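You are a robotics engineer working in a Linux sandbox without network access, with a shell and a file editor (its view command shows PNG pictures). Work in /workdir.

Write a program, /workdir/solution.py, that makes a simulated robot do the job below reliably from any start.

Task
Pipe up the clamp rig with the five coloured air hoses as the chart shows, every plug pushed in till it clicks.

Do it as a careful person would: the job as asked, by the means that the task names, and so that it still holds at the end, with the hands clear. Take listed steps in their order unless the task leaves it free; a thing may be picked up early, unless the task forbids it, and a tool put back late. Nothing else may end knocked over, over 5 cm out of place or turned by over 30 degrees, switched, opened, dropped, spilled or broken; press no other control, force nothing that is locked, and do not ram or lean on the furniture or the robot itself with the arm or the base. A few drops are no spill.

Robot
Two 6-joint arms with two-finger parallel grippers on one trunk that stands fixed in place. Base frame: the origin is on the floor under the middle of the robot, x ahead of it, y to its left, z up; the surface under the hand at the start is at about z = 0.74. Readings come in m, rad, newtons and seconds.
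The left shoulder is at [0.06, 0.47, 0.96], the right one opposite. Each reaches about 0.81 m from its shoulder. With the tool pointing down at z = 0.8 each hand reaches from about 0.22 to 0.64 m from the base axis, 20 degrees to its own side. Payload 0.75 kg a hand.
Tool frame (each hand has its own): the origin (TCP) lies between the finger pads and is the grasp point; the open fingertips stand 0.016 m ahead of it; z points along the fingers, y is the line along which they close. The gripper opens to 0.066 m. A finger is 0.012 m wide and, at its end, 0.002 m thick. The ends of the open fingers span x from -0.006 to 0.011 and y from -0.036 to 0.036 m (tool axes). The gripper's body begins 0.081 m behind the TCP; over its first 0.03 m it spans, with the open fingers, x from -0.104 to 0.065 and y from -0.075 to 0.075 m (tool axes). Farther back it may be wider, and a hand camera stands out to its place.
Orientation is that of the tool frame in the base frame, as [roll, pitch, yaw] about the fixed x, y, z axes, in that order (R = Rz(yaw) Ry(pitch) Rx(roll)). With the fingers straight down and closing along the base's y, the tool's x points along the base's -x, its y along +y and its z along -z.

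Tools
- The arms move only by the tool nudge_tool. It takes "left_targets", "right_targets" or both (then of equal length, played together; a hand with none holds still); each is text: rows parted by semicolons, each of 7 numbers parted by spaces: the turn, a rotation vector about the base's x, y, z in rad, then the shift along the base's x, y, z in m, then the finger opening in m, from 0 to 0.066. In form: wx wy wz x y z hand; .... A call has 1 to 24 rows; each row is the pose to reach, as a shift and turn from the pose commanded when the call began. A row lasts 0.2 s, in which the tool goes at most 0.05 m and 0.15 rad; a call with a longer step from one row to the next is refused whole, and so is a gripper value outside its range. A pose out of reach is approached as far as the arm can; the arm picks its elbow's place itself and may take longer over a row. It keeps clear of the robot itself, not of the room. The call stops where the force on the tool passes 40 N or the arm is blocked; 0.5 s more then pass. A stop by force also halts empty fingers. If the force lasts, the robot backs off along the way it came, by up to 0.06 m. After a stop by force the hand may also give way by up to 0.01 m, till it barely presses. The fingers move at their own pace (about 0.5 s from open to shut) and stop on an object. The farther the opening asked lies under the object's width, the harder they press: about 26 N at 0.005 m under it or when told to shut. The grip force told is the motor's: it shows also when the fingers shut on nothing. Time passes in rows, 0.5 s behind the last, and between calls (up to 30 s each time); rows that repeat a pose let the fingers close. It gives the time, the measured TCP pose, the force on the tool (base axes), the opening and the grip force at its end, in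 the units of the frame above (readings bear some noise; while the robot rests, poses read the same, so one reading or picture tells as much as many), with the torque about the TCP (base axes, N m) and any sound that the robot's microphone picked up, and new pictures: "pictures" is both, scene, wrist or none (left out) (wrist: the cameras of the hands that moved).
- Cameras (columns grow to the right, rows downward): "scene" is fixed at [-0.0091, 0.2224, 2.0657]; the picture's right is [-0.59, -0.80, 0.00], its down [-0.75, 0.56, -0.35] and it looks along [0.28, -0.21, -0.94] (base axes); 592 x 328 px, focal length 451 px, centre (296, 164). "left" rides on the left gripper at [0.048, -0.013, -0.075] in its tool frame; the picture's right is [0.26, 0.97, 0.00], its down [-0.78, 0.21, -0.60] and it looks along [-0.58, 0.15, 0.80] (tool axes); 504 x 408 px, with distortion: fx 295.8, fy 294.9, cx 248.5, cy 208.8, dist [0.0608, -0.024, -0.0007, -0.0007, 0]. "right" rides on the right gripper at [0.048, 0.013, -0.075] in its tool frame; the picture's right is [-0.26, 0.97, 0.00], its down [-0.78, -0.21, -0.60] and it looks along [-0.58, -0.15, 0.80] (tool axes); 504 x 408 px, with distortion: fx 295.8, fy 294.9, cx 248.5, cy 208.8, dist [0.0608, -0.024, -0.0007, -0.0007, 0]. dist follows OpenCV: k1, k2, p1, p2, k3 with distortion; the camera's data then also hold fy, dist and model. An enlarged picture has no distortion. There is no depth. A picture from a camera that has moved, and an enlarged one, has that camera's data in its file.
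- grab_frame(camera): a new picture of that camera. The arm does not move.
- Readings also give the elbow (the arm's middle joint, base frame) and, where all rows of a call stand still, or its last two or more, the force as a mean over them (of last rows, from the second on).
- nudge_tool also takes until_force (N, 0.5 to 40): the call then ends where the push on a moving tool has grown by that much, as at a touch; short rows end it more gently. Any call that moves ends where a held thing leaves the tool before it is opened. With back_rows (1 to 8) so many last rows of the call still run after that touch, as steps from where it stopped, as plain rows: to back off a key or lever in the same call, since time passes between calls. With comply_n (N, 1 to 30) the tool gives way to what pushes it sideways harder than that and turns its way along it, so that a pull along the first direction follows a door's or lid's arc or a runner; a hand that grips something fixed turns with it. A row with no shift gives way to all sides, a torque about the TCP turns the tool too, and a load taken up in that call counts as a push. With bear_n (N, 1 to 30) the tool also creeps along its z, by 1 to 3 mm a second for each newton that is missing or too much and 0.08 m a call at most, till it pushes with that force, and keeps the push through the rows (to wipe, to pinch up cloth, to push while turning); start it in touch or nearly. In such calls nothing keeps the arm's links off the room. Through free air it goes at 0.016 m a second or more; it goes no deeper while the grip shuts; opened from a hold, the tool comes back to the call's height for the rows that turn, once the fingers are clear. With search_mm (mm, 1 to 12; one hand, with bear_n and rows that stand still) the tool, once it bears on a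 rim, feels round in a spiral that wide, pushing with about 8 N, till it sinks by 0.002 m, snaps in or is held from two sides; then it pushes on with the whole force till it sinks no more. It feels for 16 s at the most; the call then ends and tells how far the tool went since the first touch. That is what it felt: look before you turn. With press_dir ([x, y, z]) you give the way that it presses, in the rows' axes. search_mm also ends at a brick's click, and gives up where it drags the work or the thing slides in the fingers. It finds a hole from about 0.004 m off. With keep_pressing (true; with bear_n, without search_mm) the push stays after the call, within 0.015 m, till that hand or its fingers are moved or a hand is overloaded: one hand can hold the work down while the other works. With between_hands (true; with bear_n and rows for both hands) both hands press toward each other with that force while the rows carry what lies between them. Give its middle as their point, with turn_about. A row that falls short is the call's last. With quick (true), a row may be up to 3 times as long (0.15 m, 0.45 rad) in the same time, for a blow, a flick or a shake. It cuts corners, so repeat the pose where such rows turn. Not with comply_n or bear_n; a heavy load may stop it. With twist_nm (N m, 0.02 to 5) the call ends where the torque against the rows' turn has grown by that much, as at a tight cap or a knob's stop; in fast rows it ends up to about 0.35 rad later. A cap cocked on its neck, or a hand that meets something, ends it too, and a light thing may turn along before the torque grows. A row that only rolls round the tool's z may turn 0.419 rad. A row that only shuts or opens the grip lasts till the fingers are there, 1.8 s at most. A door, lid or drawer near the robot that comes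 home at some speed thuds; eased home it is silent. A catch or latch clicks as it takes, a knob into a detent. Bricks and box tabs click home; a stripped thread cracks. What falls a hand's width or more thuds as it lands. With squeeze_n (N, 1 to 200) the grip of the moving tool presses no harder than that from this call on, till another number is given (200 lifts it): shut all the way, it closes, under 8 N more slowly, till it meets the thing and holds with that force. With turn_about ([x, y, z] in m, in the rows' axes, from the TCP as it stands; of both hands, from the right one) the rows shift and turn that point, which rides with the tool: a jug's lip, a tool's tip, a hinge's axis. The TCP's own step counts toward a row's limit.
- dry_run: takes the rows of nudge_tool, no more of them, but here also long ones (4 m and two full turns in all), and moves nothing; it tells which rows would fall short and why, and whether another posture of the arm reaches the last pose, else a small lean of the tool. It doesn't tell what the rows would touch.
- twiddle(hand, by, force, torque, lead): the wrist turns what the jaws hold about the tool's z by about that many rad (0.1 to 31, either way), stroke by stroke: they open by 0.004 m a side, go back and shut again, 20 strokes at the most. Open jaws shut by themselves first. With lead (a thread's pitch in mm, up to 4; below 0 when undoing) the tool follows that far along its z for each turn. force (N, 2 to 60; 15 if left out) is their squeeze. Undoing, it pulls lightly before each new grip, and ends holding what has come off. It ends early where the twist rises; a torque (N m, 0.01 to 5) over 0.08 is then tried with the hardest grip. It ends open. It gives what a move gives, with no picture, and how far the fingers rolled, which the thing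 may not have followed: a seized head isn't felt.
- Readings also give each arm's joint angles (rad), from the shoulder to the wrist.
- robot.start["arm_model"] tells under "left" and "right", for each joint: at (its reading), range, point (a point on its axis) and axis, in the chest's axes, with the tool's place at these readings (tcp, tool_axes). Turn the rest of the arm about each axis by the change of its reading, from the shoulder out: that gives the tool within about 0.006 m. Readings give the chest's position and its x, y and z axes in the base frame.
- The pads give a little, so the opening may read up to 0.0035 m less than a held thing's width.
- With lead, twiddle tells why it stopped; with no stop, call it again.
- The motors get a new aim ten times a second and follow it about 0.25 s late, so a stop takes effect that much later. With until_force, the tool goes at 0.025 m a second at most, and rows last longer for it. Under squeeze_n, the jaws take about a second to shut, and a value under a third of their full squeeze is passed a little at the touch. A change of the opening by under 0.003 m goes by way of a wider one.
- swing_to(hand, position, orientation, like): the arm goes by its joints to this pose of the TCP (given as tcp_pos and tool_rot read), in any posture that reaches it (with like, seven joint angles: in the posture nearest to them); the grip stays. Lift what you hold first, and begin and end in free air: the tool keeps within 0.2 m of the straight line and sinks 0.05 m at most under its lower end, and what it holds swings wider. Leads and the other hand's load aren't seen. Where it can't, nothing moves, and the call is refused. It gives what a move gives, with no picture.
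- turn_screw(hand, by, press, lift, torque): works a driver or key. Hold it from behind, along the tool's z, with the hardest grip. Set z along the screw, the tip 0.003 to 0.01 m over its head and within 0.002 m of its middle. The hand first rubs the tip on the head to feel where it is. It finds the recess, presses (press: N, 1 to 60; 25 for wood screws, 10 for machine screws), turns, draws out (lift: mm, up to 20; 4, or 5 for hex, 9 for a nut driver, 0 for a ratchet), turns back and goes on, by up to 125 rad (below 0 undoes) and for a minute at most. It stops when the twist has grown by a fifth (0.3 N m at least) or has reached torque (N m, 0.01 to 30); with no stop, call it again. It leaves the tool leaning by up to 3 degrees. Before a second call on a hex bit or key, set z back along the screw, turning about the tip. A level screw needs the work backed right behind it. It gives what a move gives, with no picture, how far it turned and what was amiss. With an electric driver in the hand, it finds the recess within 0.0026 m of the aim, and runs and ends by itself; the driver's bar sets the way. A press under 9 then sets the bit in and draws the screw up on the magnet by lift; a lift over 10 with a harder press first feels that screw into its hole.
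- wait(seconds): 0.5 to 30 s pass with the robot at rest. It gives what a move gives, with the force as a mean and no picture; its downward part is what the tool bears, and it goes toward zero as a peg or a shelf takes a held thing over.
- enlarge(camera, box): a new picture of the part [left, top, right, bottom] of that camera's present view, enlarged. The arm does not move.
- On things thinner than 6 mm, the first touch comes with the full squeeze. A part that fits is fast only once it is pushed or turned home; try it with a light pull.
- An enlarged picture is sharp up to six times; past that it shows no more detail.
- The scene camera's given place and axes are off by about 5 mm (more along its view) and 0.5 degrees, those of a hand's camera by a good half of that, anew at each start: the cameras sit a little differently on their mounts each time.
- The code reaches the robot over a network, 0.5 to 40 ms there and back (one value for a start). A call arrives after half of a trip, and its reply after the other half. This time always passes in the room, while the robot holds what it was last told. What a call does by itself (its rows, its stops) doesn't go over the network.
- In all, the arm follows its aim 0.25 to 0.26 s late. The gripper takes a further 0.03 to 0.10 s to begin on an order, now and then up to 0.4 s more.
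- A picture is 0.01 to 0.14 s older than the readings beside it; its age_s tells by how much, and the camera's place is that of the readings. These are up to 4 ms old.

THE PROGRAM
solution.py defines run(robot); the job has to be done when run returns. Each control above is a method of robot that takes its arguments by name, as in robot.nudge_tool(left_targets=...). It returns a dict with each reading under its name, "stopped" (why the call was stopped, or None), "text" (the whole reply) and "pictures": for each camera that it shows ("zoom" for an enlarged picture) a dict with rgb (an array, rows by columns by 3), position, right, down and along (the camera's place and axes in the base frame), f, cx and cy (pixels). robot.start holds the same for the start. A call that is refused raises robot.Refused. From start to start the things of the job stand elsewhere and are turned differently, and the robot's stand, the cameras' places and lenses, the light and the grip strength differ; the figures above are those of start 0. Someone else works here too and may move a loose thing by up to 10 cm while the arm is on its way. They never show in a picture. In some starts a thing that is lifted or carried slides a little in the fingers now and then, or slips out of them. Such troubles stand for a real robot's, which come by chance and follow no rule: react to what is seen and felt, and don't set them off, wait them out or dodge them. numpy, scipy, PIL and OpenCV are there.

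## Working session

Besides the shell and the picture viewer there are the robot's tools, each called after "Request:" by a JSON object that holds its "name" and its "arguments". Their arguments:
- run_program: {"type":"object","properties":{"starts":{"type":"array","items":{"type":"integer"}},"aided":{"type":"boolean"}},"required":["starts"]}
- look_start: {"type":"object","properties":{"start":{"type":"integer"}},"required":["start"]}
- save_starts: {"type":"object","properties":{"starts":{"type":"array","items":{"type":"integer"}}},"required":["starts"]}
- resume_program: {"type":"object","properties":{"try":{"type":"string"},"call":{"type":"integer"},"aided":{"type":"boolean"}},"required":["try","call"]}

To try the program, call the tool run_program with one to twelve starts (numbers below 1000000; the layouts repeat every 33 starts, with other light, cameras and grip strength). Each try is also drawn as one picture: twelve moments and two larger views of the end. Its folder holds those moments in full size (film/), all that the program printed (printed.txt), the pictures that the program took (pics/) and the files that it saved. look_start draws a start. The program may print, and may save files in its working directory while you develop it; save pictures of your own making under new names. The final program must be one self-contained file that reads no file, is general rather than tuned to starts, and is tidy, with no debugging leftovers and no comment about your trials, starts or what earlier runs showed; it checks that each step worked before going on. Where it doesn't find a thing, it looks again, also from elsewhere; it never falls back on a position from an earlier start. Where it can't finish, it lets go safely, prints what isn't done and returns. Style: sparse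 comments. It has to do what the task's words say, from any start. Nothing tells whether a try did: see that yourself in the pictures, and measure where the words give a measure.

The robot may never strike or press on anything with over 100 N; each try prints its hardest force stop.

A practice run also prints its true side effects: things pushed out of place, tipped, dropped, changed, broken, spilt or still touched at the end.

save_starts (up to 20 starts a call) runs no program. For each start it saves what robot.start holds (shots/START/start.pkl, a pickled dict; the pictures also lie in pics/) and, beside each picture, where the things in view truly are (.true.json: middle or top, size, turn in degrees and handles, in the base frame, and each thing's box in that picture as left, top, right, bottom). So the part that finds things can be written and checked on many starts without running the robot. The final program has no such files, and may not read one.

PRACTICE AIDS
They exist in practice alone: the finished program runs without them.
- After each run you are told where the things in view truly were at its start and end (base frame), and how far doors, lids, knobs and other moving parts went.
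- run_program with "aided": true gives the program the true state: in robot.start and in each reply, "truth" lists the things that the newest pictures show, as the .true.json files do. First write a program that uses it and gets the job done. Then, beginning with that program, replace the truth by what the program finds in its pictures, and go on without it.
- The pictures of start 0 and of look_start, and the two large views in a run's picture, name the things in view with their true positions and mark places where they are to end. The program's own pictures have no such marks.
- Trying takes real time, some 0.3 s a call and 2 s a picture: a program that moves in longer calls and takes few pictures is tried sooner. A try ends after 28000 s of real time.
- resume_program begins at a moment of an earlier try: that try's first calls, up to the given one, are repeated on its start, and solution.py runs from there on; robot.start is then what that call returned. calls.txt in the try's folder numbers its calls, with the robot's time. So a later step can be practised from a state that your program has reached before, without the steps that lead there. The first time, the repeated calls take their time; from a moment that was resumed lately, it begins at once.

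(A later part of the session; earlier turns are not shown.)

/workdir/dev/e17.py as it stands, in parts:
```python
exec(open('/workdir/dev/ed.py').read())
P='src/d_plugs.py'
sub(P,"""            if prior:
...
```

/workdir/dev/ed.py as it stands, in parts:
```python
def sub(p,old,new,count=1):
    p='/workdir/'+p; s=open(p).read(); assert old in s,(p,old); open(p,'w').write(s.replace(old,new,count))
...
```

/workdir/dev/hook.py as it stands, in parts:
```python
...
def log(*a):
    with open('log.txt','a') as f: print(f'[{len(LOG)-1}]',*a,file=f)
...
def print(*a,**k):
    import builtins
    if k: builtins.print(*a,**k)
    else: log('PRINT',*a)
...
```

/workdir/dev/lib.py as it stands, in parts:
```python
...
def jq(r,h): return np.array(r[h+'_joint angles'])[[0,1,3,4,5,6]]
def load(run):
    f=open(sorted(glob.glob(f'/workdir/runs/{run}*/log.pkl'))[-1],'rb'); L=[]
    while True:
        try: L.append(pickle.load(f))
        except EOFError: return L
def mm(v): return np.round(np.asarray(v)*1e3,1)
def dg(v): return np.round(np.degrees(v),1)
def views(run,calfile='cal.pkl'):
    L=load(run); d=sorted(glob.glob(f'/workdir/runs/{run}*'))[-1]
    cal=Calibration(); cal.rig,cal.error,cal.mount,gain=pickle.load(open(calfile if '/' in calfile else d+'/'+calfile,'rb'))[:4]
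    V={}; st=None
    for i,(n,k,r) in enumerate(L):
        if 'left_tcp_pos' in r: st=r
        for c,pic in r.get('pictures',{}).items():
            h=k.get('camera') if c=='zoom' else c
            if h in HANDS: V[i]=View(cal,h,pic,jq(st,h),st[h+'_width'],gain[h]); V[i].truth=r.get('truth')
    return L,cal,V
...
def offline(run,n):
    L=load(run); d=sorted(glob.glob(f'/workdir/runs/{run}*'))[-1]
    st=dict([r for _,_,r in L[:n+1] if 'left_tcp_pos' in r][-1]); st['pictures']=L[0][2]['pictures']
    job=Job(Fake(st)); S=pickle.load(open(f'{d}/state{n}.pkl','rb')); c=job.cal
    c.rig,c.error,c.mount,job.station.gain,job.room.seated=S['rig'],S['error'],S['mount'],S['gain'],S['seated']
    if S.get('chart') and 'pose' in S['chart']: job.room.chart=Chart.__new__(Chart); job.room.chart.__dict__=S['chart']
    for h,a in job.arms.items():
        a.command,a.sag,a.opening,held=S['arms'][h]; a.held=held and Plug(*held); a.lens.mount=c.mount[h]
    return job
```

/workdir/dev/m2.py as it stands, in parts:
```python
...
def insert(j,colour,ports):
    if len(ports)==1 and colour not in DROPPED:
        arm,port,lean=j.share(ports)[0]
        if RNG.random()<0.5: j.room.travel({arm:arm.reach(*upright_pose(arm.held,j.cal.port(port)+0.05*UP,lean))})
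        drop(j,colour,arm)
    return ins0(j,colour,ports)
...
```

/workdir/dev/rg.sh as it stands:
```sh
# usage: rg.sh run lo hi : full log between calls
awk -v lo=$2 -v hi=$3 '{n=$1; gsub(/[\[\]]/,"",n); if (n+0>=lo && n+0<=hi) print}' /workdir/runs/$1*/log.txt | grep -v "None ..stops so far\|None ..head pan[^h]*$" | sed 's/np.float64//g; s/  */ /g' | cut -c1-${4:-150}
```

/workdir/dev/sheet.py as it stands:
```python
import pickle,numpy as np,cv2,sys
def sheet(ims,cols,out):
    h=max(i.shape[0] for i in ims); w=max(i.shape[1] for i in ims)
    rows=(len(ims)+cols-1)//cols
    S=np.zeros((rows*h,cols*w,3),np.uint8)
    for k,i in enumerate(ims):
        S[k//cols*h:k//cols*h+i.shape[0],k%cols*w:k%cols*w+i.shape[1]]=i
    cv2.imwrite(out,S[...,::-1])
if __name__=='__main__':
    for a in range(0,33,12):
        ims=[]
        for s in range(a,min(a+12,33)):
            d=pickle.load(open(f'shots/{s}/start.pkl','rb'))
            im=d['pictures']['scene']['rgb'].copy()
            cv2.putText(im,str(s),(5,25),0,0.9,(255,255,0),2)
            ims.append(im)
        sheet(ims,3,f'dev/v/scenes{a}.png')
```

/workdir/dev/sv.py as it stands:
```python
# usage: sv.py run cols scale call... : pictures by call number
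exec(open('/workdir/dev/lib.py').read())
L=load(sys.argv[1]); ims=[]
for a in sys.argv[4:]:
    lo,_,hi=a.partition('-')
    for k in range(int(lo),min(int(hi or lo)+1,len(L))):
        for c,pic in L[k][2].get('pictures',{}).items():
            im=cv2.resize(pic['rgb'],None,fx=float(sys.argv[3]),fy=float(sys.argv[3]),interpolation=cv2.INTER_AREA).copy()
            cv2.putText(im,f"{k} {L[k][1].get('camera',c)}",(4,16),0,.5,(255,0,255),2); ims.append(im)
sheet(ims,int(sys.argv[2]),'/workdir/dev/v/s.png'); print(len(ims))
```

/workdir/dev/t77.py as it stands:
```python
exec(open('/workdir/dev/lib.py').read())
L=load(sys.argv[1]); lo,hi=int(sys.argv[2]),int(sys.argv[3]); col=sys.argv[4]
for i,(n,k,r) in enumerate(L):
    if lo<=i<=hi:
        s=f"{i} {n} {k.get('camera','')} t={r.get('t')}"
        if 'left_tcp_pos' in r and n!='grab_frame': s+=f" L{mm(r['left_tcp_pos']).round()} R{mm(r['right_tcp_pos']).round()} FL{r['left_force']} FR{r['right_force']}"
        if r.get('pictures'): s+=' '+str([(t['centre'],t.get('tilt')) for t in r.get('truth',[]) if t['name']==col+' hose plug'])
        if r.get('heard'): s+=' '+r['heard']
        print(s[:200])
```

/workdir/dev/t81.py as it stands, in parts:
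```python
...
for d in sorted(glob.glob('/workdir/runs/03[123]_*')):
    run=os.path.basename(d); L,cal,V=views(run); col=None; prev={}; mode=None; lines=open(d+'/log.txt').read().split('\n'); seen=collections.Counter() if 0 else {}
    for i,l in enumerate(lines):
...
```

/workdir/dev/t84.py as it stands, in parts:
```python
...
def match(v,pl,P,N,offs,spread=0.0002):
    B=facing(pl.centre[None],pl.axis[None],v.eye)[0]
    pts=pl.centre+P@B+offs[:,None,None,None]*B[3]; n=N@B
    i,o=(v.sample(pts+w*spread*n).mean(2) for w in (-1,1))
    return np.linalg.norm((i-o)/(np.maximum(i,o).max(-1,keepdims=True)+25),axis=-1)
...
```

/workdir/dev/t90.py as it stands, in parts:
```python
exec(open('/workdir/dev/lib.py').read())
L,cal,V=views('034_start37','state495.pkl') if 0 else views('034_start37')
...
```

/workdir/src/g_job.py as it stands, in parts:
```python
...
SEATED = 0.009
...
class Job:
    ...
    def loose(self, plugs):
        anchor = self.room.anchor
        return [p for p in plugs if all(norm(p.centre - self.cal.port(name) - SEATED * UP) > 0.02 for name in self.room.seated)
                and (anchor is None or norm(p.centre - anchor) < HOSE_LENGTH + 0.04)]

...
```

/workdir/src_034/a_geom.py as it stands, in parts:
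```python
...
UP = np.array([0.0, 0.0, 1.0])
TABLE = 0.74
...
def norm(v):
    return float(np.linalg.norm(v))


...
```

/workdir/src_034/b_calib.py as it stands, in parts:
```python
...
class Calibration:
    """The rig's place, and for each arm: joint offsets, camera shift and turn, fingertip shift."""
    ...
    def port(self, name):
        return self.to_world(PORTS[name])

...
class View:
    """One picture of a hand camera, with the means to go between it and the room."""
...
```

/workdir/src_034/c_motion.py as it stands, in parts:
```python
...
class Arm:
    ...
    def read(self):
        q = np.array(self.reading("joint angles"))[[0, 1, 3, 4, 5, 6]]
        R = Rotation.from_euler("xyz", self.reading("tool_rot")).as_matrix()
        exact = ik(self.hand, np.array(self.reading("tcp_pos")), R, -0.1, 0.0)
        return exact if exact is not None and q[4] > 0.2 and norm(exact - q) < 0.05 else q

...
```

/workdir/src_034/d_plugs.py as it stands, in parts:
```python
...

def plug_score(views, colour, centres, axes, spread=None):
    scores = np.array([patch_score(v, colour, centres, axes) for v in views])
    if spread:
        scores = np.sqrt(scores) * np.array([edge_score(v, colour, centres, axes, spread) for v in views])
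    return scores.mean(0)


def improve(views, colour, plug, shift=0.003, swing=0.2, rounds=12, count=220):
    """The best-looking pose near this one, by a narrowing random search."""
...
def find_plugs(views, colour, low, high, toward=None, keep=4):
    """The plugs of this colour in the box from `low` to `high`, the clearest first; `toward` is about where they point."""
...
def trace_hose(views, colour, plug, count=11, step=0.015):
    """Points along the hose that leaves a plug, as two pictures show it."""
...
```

View /workdir/dev/v/s1.png

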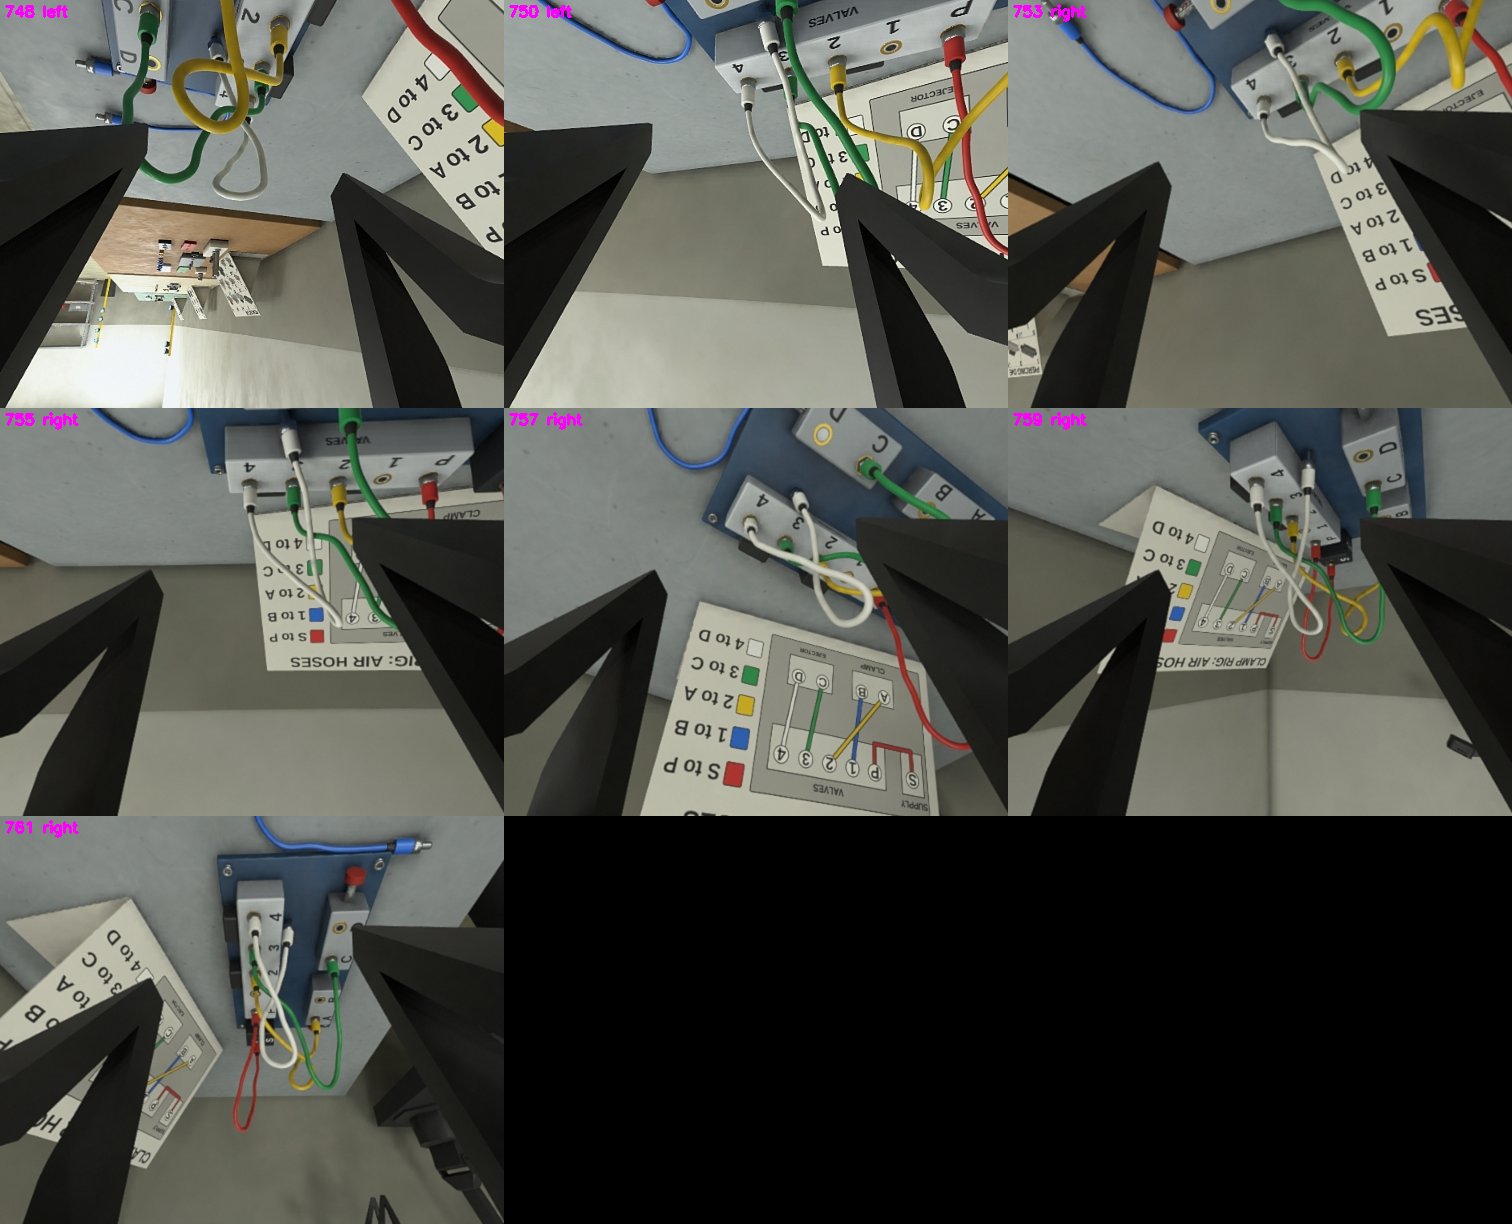

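View /workdir/dev/v/s.png

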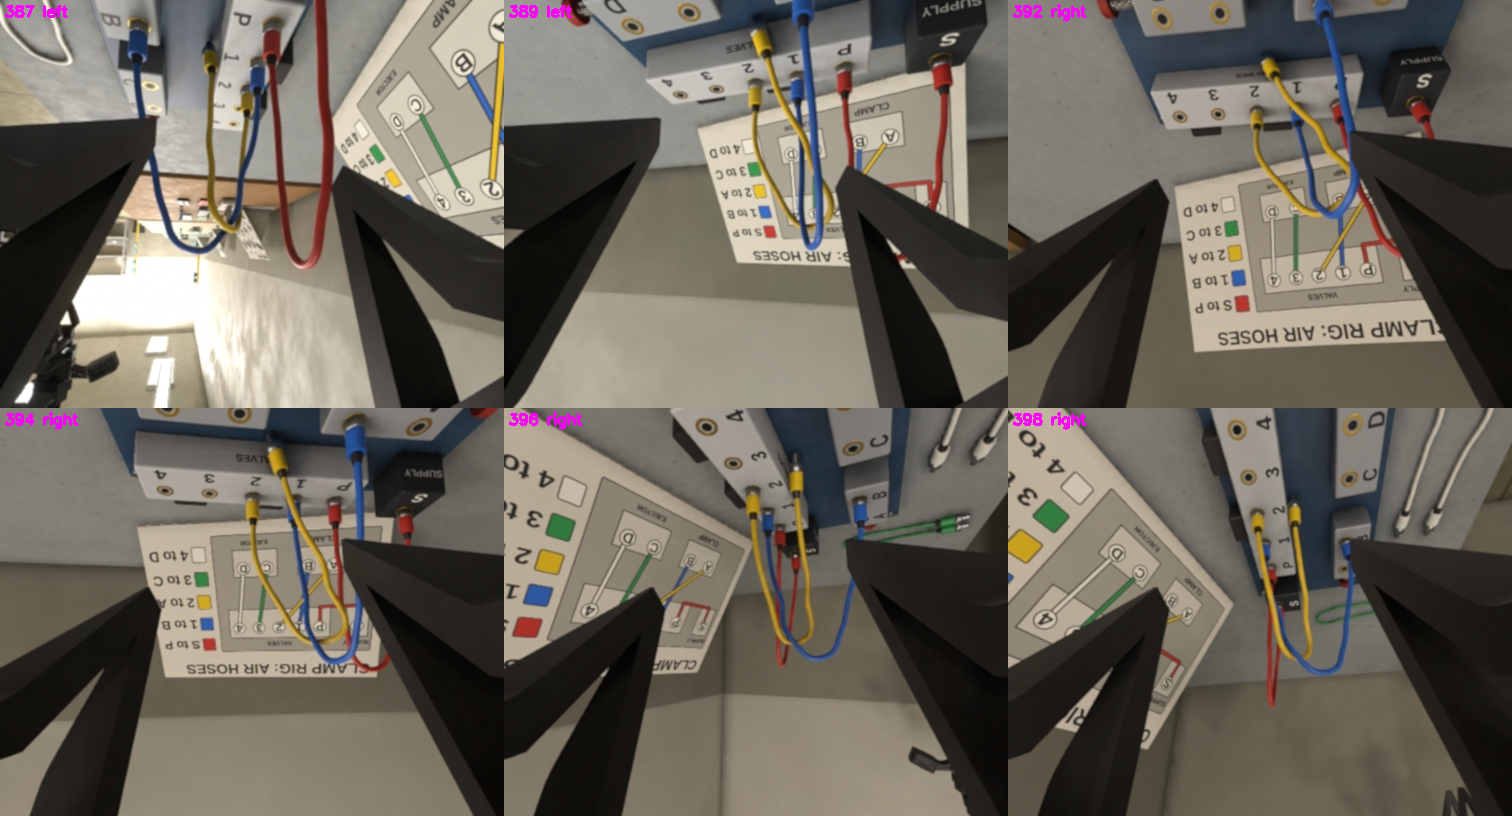

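```bash
cd /workdir; cat > dev/drops.py <<'EOF'
# cache of the dropped-plug samples
exec(open('/workdir/dev/lib.py').read())
import re
out=[]
for d in sorted(glob.glob('/workdir/runs/035_*')):
    run=os.path.basename(d); L=load(run); txt=open(d+'/log.txt').read().split('\n')
    for i,l in enumerate(txt):
        m=re.match(r"\[(\d+)\] == \('dropped', '(\w+)'\)",l)
        if not m: continue
        n,col=int(m[1]),m[2]; S=pickle.load(open(f'{d}/state{n}.pkl','rb')); vs=[]
        for l2 in txt[i+1:]:
            if 'LANDED' in l2: truth=eval(l2[l2.index('[(' ):]); break
            m=re.match(r"\[(\d+)\]\s+archview (\w+) (-?\d+) (\d+) True",l2)
            if m:
                k=int(m[1]); st=[r for _,_,r in L[:k+1] if 'left_tcp_pos' in r][-1]
                vs.append((m[2],int(m[3]),L[k][2]['pictures'][m[2]],jq(st,m[2]),st[m[2]+'_width']))
        out.append((run,n,col,S,vs,truth))
pickle.dump(out,open('/workdir/dev/drops.pkl','wb')); print(len(out))
EOF
python3 dev/drops.py
cat > dev/t91.py <<'EOF'
exec(open('/workdir/dev/lib.py').read())
D=pickle.load(open('/workdir/dev/drops.pkl','rb'))
def mk(S,vs,pick):
    cal=Calibration(); cal.rig,cal.error,cal.mount=S['rig'],S['error'],S['mount']
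    return cal,[View(cal,h,pic,q,w,S['gain'][h]) for h,t,pic,q,w in vs if pick(h,t)]
if __name__=='__main__':
  pick=eval('lambda h,t:'+sys.argv[1])
  for run,n,col,S,vs,truth in D:
    cal,V=mk(S,vs,pick); port=[p for p,c in S['seated'].items() if c==col][0]; a=cal.port(port)
    T=max(truth,key=lambda t:norm(t[0]-a-SEATED*UP)); t0=time.time()
    P=find_plugs(V,col,(a-0.16)*[1,1,0]+[0,0,TABLE],a+[0.16,0.16,0.06])
    P=[p for p in P if all(norm(p.centre-cal.port(nm)-SEATED*UP)>0.02 for nm in S['seated'])]
    print(run,col,len(V),mm(T[0]-a).round(),T[1],'|',*[f"{p.score:.2f} {mm(p.centre-T[0]).round()} {dg(np.arccos(-p.axis[2])):.0f};" for p in P[:2]],f'{time.time()-t0:.0f}s')
EOF
(python3 dev/t91.py True > dev/v/a.txt &  python3 dev/t91.py "abs(t)==30" > dev/v/b.txt; wait); cat dev/v/a.txt; echo; cat dev/v/b.txt
```

```text
Traceback (most recent call last):
  File "/workdir/dev/drops.py", line 16, in <module>
    vs.append((m[2],int(m[3]),L[k][2]['pictures'][m[2]],jq(st,m[2]),st[m[2]+'_width']))
                              ~~~~~~~~~~~~~~~~~~~^^^^^^
KeyError: 'left'
Traceback (most recent call last):
  File "/workdir/dev/t91.py", line 2, in <module>
    D=pickle.load(open('/workdir/dev/drops.pkl','rb'))
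                  ~~~~^^^^^^^^^^^^^^^^^^^^^^^^^^^^^^^
FileNotFoundError: [Errno 2] No such file or directory: '/workdir/dev/drops.pkl'
Traceback (most recent call last):
  File "/workdir/dev/t91.py", line 2, in <module>
    D=pickle.load(open('/workdir/dev/drops.pkl','rb'))
                  ~~~~^^^^^^^^^^^^^^^^^^^^^^^^^^^^^^^
FileNotFoundError: [Errno 2] No such file or directory: '/workdir/dev/drops.pkl'
```

```bash
cd /workdir; grep -n archview runs/035_start1/log.txt | head -12; sed -n 108,126p runs/035_start1/calls.txt | cut -c1-120
```

```text
52:[112]   archview left -60 45 True
53:[114]   archview left -30 20 True
54:[114]   archview left 0 65 False
55:[116]   archview left 30 20 True
56:[118]   archview left 60 45 True
57:[119]   archview right -60 45 False
58:[121]   archview right -30 20 True
59:[121]   archview right 0 65 False
60:[123]   archview right 30 20 True
61:[123]   archview right 60 45 False
132:[250]   archview left -60 45 True
133:[252]   archview left -30 20 True
108 200.1 s nudge_tool
109 202.0 s nudge_tool
110 205.0 s nudge_tool
111 209.6 s nudge_tool
112 209.6 s grab_frame
113 214.5 s nudge_tool
114 214.5 s grab_frame
115 220.0 s nudge_tool
116 220.0 s grab_frame
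117 225.1 s nudge_tool
118 225.1 s grab_frame
119 229.7 s nudge_tool
120 233.4 s nudge_tool
121 233.5 s grab_frame
122 238.3 s nudge_tool
123 238.3 s grab_frame
124 242.8 s nudge_tool
125 245.3 s nudge_tool
126 245.4 s grab_frame
```

```bash
cd /workdir; cat > dev/t92.py <<'EOF'
exec(open('/workdir/dev/lib.py').read())
print(sorted(glob.glob('/workdir/runs/035_start1*/log.pkl')))
EOF
python3 dev/t92.py; sed -i "s#f=open(sorted(glob.glob(f'/workdir/runs/{run}\*/log.pkl'))\[-1\],'rb')#f=open(rundir(run)+'/log.pkl','rb')#; s#d=sorted(glob.glob(f'/workdir/runs/{run}\*'))\[-1\]#d=rundir(run)#" dev/lib.py; cat >> dev/lib.py <<'EOF'
def rundir(run):
    return f'/workdir/runs/{run}' if os.path.isdir(f'/workdir/runs/{run}') else sorted(glob.glob(f'/workdir/runs/{run}*'))[-1]
EOF
python3 dev/drops.py; (python3 dev/t91.py True > dev/v/a.txt &  python3 dev/t91.py "abs(t)==30" > dev/v/b.txt; wait); cat dev/v/a.txt; echo; cat dev/v/b.txt
```

```text
['/workdir/runs/035_start1/log.pkl', '/workdir/runs/035_start11/log.pkl', '/workdir/runs/035_start16/log.pkl']
20
035_start1 red 6 [  4. 115. -30.] 16 | 15s
035_start1 blue 8 [-47. -16. -20.] 10 | 0.37 [ 0.  4. -0.] 11; 18s
035_start1 yellow 6 [-57.  69. -20.] 16 | 0.35 [0. 4. 1.] 19; 13s
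035_start1 green 6 [-46.   0. -20.] 11 | 0.26 [ 2.  5. -2.] 11; 13s
035_start1 white 7 [-30.  61.  12.] 43 | 0.26 [ 5.  8. -2.] 39; 18s
035_start11 red 4 [ 5. 91. 26.] 46 | 0.51 [ 0. -2.  0.] 48; 10s
035_start11 blue 6 [-48. -21. -22.] 32 | 0.48 [-0. -2.  0.] 32; 15s
035_start11 yellow 6 [-54.  51. -22.] 38 | 0.60 [-1. -3. -1.] 39; 15s
035_start11 green 6 [-91.  40.  17.] 41 | 0.37 [-2. -2. -0.] 39; 15s
035_start11 white 7 [-46.  40. -20.] 15 | 0.26 [ 0. -2.  1.] 13; 19s
035_start16 red 4 [-49.  84. -20.] 9 | 0.50 [ 2.  2. -0.] 9; 10s
035_start16 blue 6 [-103.   16.   17.] 23 | 0.58 [2. 2. 0.] 24; 13s
035_start16 yellow 6 [-48.  14. -20.] 19 | 0.59 [ 4.  2. -0.] 18; 12s
035_start16 green 6 [-112.   22.   19.] 28 | 0.42 [4. 2. 0.] 28; 15s
035_start16 white 6 [-161.   16.  -29.] 27 | 0.21 [4. 3. 1.] 28; 16s
035_start4 red 8 [-18. 125. -30.] 13 | 0.17 [-3. -4. -0.] 16; 18s
035_start4 blue 6 [-106.    3.   18.] 32 | 0.59 [-4. -4. -0.] 33; 13s
035_start4 yellow 6 [-47.  45.  -8.] 37 | 0.64 [-3. -4. -1.] 37; 15s
035_start4 green 6 [-86.  33.  19.] 30 | 0.54 [-5. -3. -1.] 32; 14s
035_start4 white 7 [-56.  33. -20.] 47 | 0.28 [-4. -3. -0.] 45; 18s

035_start1 red 4 [  4. 115. -30.] 16 | 0.19 [ 28.  12. -19.] 16; 11s
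035_start1 blue 4 [-47. -16. -20.] 10 | 0.43 [1. 8. 1.] 10; 10s
035_start1 yellow 4 [-57.  69. -20.] 16 | 0.41 [0. 4. 2.] 20; 9s
035_start1 green 4 [-46.   0. -20.] 11 | 0.29 [3. 8. 3.] 10; 9s
035_start1 white 4 [-30.  61.  12.] 43 | 0.22 [ 54.  -6. -35.] 15; 0.22 [3. 7. 2.] 44; 10s
035_start11 red 4 [ 5. 91. 26.] 46 | 0.51 [ 0. -2.  0.] 48; 9s
035_start11 blue 4 [-48. -21. -22.] 32 | 0.54 [-0. -2.  0.] 32; 9s
035_start11 yellow 4 [-54.  51. -22.] 38 | 0.59 [-1. -3. -1.] 38; 10s
035_start11 green 4 [-91.  40.  17.] 41 | 0.42 [-2. -2. -0.] 39; 11s
035_start11 white 4 [-46.  40. -20.] 15 | 0.25 [ 6. -8.  2.] 37; 0.15 [ 13. -18.  16.] 83; 11s
035_start16 red 4 [-49.  84. -20.] 9 | 0.50 [ 2.  2. -0.] 9; 11s
035_start16 blue 4 [-103.   16.   17.] 23 | 0.60 [2. 2. 0.] 23; 10s
035_start16 yellow 4 [-48.  14. -20.] 19 | 0.59 [ 4.  3. -0.] 18; 10s
035_start16 green 4 [-112.   22.   19.] 28 | 0.39 [4. 2. 0.] 27; 10s
035_start16 white 4 [-161.   16.  -29.] 27 | 0.21 [4. 2. 0.] 28; 11s
035_start4 red 4 [-18. 125. -30.] 13 | 0.18 [-10.  -5.   2.] 16; 9s
035_start4 blue 4 [-106.    3.   18.] 32 | 0.57 [-3. -2. -1.] 31; 11s
035_start4 yellow 4 [-47.  45.  -8.] 37 | 0.65 [-3. -5. -1.] 37; 10s
035_start4 green 3 [-86.  33.  19.] 30 | 0.57 [-6. -4. -1.] 30; 0.16 [-45. -13.  24.] 63; 7s
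035_start4 white 4 [-56.  33. -20.] 47 | 0.18 [62. -4.  4.] 60; 0.17 [ 40. -56.  12.] 77; 10s
```

```bash
cd /workdir; sh dev/rg.sh 035_start11 305 335 200 | grep -v "find blue" | cut -c1-200 | head -30; python3 dev/t77.py 035_start11 313 334 blue | cut -c1-170; python3 dev/sv.py 035_start11 3 1.0 310-335
```

```text
[315] cost None
[315] take right side [ 0.76 -0.45 0.47] 44.0
[318] refind [519.5 -60.9 765.8] tilt 53 az -16 s=0.59 err [ 0.5 -1.9 -4.2] ttilt 32 moved [-0.2 1.8 -3. ]
[320] refind [517. -55.3 765.3] tilt 52 az -24 s=0.57 err [ 0. -2.3 -3.7] ttilt 41 moved [-2.4 5.6 -0.5]
[321] PRINT blue hose: something is in the way to the blue plug
[321] == ('recover', 'something is in the way to the blue plug') t 595.5 cpu 134
[325] reply nudge_tool stopped in row 6 (right hand): the arm was blocked; the commanded pose is now the measured one ['stopped in row 6 (right hand): the arm was blocked; the commanded pose is now th
[327] PRINT blue hose: a move was stopped: stopped in row 6 (right hand): the arm was blocked; the commanded pose is now the measured one
[327] == ('recover', 'a move was stopped: stopped in row 6 (right hand): the arm was blocked; the commanded pose is now the measured one') t 603.1 cpu 135
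[329] reply nudge_tool stopped in row 12 (right hand): the force on the tool passed its limit at 40 N (the readings are from after the stop); the commanded pose is now the measured one ['stopped in ro
[331] reply swing_to None ['the right wrist leant on something, up to 5 N']
[331] PRINT blue hose: a move was stopped: stopped in row 12 (right hand): the force on the tool passed its limit at 40 N (the readings are from after the stop); the commanded pose is now the measured
[331] == ('recover', 'a move was stopped: stopped in row 12 (right hand): the force on the tool passed its limit at 40 N (the readings are from after the stop); the commanded pose is now the measured 
[332] reply nudge_tool stopped in row 8 (right hand): the force on the tool passed its limit at 40 N (the readings are from after the stop); the commanded pose is now the measured one ['the right wris
[334] reply swing_to None ['the right wrist leant on something, up to 4 N']
[334] PRINT blue hose: a move was stopped: stopped in row 8 (right hand): the force on the tool passed its limit at 40 N (the readings are from after the stop); the commanded pose is now the measured 
[334] == ('recover', 'a move was stopped: stopped in row 8 (right hand): the force on the tool passed its limit at 40 N (the readings are from after the stop); the commanded pose is now the measured o
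[335] reply nudge_tool stopped in row 8 (right hand): the force on the tool passed its limit at 40 N (the readings are from after the stop); the commanded pose is now the measured one ['the right wris
313 nudge_tool  t=573.7 L[450.  76. 947.] R[ 298. -395. 1065.] FL[-4.9, 4.0, -4.1] FR[5.5, 2.0, 1.9]
314 grab_frame left t=None [([0.568, -0.037, 0.8], 0), ([0.519, -0.059, 0.77], 32)]
315 nudge_tool  t=583.1 L[ 304.  408. 1065.] R[ 297. -395. 1065.] FL[7.2, -2.9, 4.5] FR[4.5, 1.1, 0.7]
316 nudge_tool  t=589.5 L[ 303.  409. 1064.] R[ 500. -180.  960.] FL[5.8, -1.7, 3.1] FR[-10.5, -5.3, -1.8]
317 nudge_tool  t=591.3 L[ 303.  409. 1064.] R[525. -86. 850.] FL[6.2, -1.4, 1.4] FR[-15.4, -8.6, -0.1]
318 grab_frame right t=None [([0.568, -0.037, 0.8], 0), ([0.519, -0.059, 0.77], 32)]
319 nudge_tool  t=593.8 L[ 303.  409. 1064.] R[498. -66. 803.] FL[4.9, -2.9, 2.0] FR[13.5, 12.6, -3.2]
320 enlarge right t=None [([0.568, -0.037, 0.8], 0), ([0.517, -0.053, 0.769], 41)]
321 nudge_tool  t=595.5 L[ 303.  410. 1064.] R[508. -46. 801.] FL[4.4, -1.8, 1.6] FR[-11.9, -11.3, 1.6]
322 nudge_tool  t=596.3 L[ 303.  410. 1064.] R[507. -47. 799.] FL[4.4, -1.2, 1.7] FR[6.5, 5.6, -0.4]
323 nudge_tool  t=597.2 L[ 303.  410. 1064.] R[506. -48. 797.] FL[3.7, -0.3, 2.2] FR[-5.2, -5.4, -1.8]
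324 nudge_tool  t=599.1 L[ 302.  410. 1064.] R[483. -62. 847.] FL[4.6, -2.1, 2.5] FR[17.0, 15.1, -9.1]
325 nudge_tool  t=601.6 L[ 302.  410. 1064.] R[480. -63. 916.] FL[-1.7, 1.0, -1.2] FR[5.2, 4.4, 1.7]
326 swing_to  t=602.3 L[ 302.  408. 1063.] R[480. -63. 914.] FL[-0.7, -0.4, 0.2] FR[4.1, 3.1, 3.3]
327 swing_to  t=603.1 L[ 302.  408. 1063.] R[480. -63. 919.] FL[-0.3, -1.0, 0.2] FR[0.6, 0.3, -6.3]
328 nudge_tool  t=608.8 L[ 302.  409. 1063.] R[ 460. -133. 1040.] FL[-0.7, -0.9, 0.0] FR[14.8, 14.3, -0.7]
329 nudge_tool  t=611.5 L[ 302.  409. 1063.] R[ 456. -167. 1024.] FL[0.3, -0.1, -0.6] FR[-8.5, -6.7, -9.7]
330 swing_to  t=612.2 L[ 302.  409. 1063.] R[ 456. -166. 1025.] FL[1.0, 0.2, 0.8] FR[-7.6, -5.7, -8.6]
331 swing_to  t=613.0 L[ 302.  409. 1063.] R[ 454. -165. 1028.] FL[1.1, 0.6, 0.8] FR[9.6, 7.3, -7.0]
332 nudge_tool  t=615.2 L[ 302.  409. 1063.] R[ 446. -182. 1017.] FL[-1.5, 0.0, 0.7] FR[-8.5, -5.4, -9.9]
333 swing_to  t=615.9 L[ 302.  408. 1063.] R[ 446. -182. 1017.] FL[1.9, -0.5, 1.0] FR[-8.9, -5.7, -10.7]
334 swing_to  t=616.7 L[ 302.  408. 1063.] R[ 445. -179. 1019.] FL[1.4, 0.3, 0.8] FR[3.3, 3.9, -11.1]
4
```

View /workdir/dev/v/s.png

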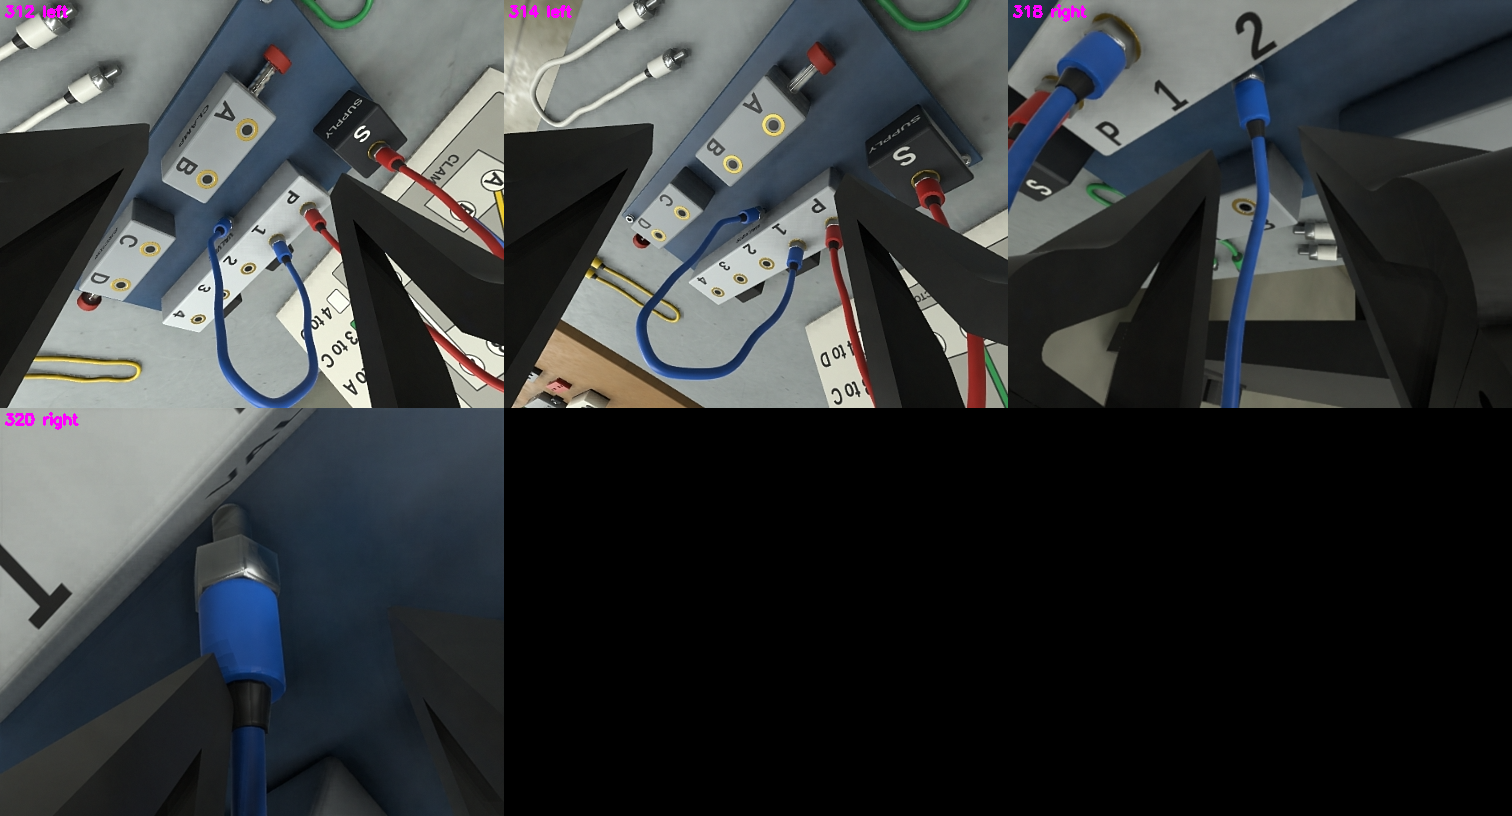

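```bash
cd /workdir; cat > dev/t93.py <<'EOF'
exec(open('/workdir/dev/lib.py').read())
D=pickle.load(open('/workdir/dev/drops.pkl','rb')); half=int(sys.argv[1]); out=[]
for run,n,col,S,vs,truth in D[half::2]:
    job=offline(run,n); job.room.hose=col; cal=job.cal
    V=[View(cal,h,pic,q,w,S['gain'][h]) for h,t,pic,q,w in vs]
    a=job.room.anchor; T=max(truth,key=lambda t:norm(t[0]-a+0.03*UP))
    P=job.loose(find_plugs(V,col,(a-0.2)*[1,1,0]+[0,0,TABLE],a+[0.2,0.2,0.02]))
    res=[]
    for p in P[:3]:
        sc=[plug_score([v],col,p.centre[None],p.axis[None],0.0008)[0] for v in V]
        best=[V[i] for i in np.argsort(sc)[::-1][:3]]
        p2=improve(best,col,p,0.002,0.1); res.append((p2,p.score,np.round(sorted(sc)[::-1],2)))
    print(run,col,*[f"\n    {s:.2f}->{p.score:.2f} {mm(p.centre-T[0]).round()} {sc}" for p,s,sc in res])
    if res:
        p=max(res,key=lambda r:r[0].score)[0]; out.append((run,n,col,p.centre,p.axis,trace_hose(V,col,p)))
pickle.dump(out,open(f'/workdir/dev/found{half}.pkl','wb'))
EOF
(python3 dev/t93.py 0 > dev/v/a.txt &  python3 dev/t93.py 1 > dev/v/b.txt; wait); cat dev/v/a.txt dev/v/b.txt
```

```text
035_start1 red
035_start1 yellow 
    0.35->0.56 [1. 4. 0.] [0.55 0.55 0.5  0.47 0.05 0.  ]
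035_start1 white 
    0.26->0.47 [ 7.  6. -3.] [0.52 0.42 0.35 0.3  0.24 0.02 0.  ]
035_start11 blue 
    0.48->0.59 [-0. -1. -0.] [0.58 0.58 0.57 0.49 0.49 0.18]
035_start11 green 
    0.37->0.52 [-2. -2. -0.] [0.54 0.53 0.5  0.47 0.2  0.  ]
035_start16 red 
    0.50->0.54 [ 2.  2. -0.] [0.6  0.51 0.5  0.39]
035_start16 yellow 
    0.59->0.63 [ 4.  2. -0.] [0.67 0.6  0.59 0.59 0.56 0.52]
035_start16 white 
    0.21->0.43 [4. 3. 1.] [0.48 0.44 0.36 0.   0.   0.  ]
035_start4 blue 
    0.59->0.68 [-4. -5.  0.] [0.71 0.68 0.63 0.6  0.55 0.41]
035_start4 green 
    0.54->0.61 [-5. -3. -1.] [0.61 0.6  0.59 0.53 0.49 0.45]
035_start1 blue 
    0.37->0.51 [0. 4. 0.] [0.52 0.51 0.49 0.46 0.42 0.33 0.11 0.09]
035_start1 green 
    0.26->0.45 [ 2.  5. -2.] [0.5  0.48 0.36 0.18 0.01 0.01]
035_start11 red 
    0.51->0.58 [ 0. -4.  0.] [0.61 0.61 0.49 0.34]
035_start11 yellow 
    0.60->0.64 [-1. -3. -1.] [0.65 0.65 0.62 0.61 0.59 0.48]
035_start11 white 
    0.26->0.38 [ 0. -1.  1.] [0.46 0.36 0.29 0.25 0.25 0.2  0.02]
035_start16 blue 
    0.58->0.62 [2. 2. 0.] [0.64 0.61 0.6  0.58 0.55 0.54]
035_start16 green 
    0.42->0.55 [ 4.  2. -0.] [0.58 0.56 0.52 0.48 0.46 0.  ]
035_start4 red 
    0.17->0.43 [-2. -4. -0.] [0.58 0.43 0.26 0.12 0.   0.   0.   0.  ]
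035_start4 yellow 
    0.64->0.67 [-3. -4. -1.] [0.68 0.67 0.67 0.65 0.61 0.58]
035_start4 white 
    0.28->0.40 [-5. -2. -1.] [0.4  0.38 0.35 0.34 0.33 0.2  0.  ]
```

```bash
cd /workdir; python3 - <<'EOF'
import sys; sys.path.insert(0,'dev')
from ed import *
sub('src/d_plugs.py','''def plug_score(views, colour, centres, axes, spread=None):
''','''def plug_score(views, colour, centres, axes, spread=None):
    """The mean over the three pictures that show each of these plugs best."""
''')
sub('src/d_plugs.py',"    return scores.mean(0)\n","    return np.sort(scores, axis=0)[-3:].mean(0)\n")
EOF
cat > dev/t93.py <<'EOF'
exec(open('/workdir/dev/lib.py').read())
D=pickle.load(open('/workdir/dev/drops.pkl','rb')); half=int(sys.argv[1]); out=[]
for run,n,col,S,vs,truth in D[half::2]:
    job=offline(run,n); job.room.hose=col; cal=job.cal
    V=[View(cal,h,pic,q,w,S['gain'][h]) for h,t,pic,q,w in vs]
    a=job.room.anchor; T=max(truth,key=lambda t:norm(t[0]-a+0.03*UP)); t0=time.time()
    P=job.loose(find_plugs(V,col,(a-0.2)*[1,1,0]+[0,0,TABLE],a+[0.2,0.2,0.02],keep=6))
    print(run,col,*[f"{p.score:.2f} {mm(p.centre-T[0]).round()};" for p in P[:3]],round(time.time()-t0))
    if P: out.append((run,n,col,P[0].centre,P[0].axis,trace_hose(V,col,P[0])))
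pickle.dump(out,open(f'/workdir/dev/found{half}.pkl','wb'))
EOF
(python3 dev/t93.py 0 > dev/v/a.txt &  python3 dev/t93.py 1 > dev/v/b.txt; wait); cat dev/v/a.txt dev/v/b.txt
```

```text
035_start1 red 0.25 [ 28.  12. -19.]; 0.19 [ -20. -133.   61.]; 19
035_start1 yellow 0.56 [0. 4. 0.]; 0.29 [ 2.  4. 12.]; 20
035_start1 white 0.47 [ 7.  6. -3.]; 0.28 [ 40. -40.   8.]; 0.26 [ 20.  55. -22.]; 25
035_start11 blue 0.59 [-0. -1. -0.]; 0.23 [ 39. -10.  44.]; 0.17 [36. 62. 62.]; 21
035_start11 green 0.53 [-0. -1. -0.]; 0.22 [119.  14. -45.]; 0.18 [287.  19.  30.]; 22
035_start16 red 0.54 [ 2.  2. -0.]; 0.17 [85. -2. -8.]; 15
035_start16 yellow 0.63 [ 4.  2. -0.]; 0.18 [-1.  0. 52.]; 20
035_start16 white 0.43 [4. 3. 1.]; 0.22 [174. -25.  17.]; 0.18 [162.  19. -26.]; 22
035_start4 blue 0.68 [-4. -5.  0.]; 0.17 [25. -0. 38.]; 20
035_start4 green 0.61 [-5. -3. -1.]; 0.24 [107.   9. -41.]; 19
035_start1 blue 0.56 [ 1.  3. -1.]; 25
035_start1 green 0.45 [ 2.  5. -2.]; 0.23 [ 45. -17.  47.]; 19
035_start11 red 0.58 [ 0. -4.  0.]; 0.20 [-25. -30.  25.]; 13
035_start11 yellow 0.64 [-1. -3. -1.]; 20
035_start11 white 0.39 [-1.  1.  2.]; 0.25 [ 30. -62.  13.]; 0.21 [ 20. -18.  11.]; 26
035_start16 blue 0.62 [2. 2. 0.]; 23
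035_start16 green 0.55 [ 4.  2. -0.]; 21
035_start4 red 0.43 [-2. -4. -0.]; 0.23 [-101.  -34.   10.]; 28
035_start4 yellow 0.67 [-5. -4. -0.]; 0.23 [39.  5. 47.]; 20
035_start4 white 0.40 [-4. -3. -1.]; 0.26 [26. -8. 18.]; 0.25 [25. 34.  8.]; 22
```

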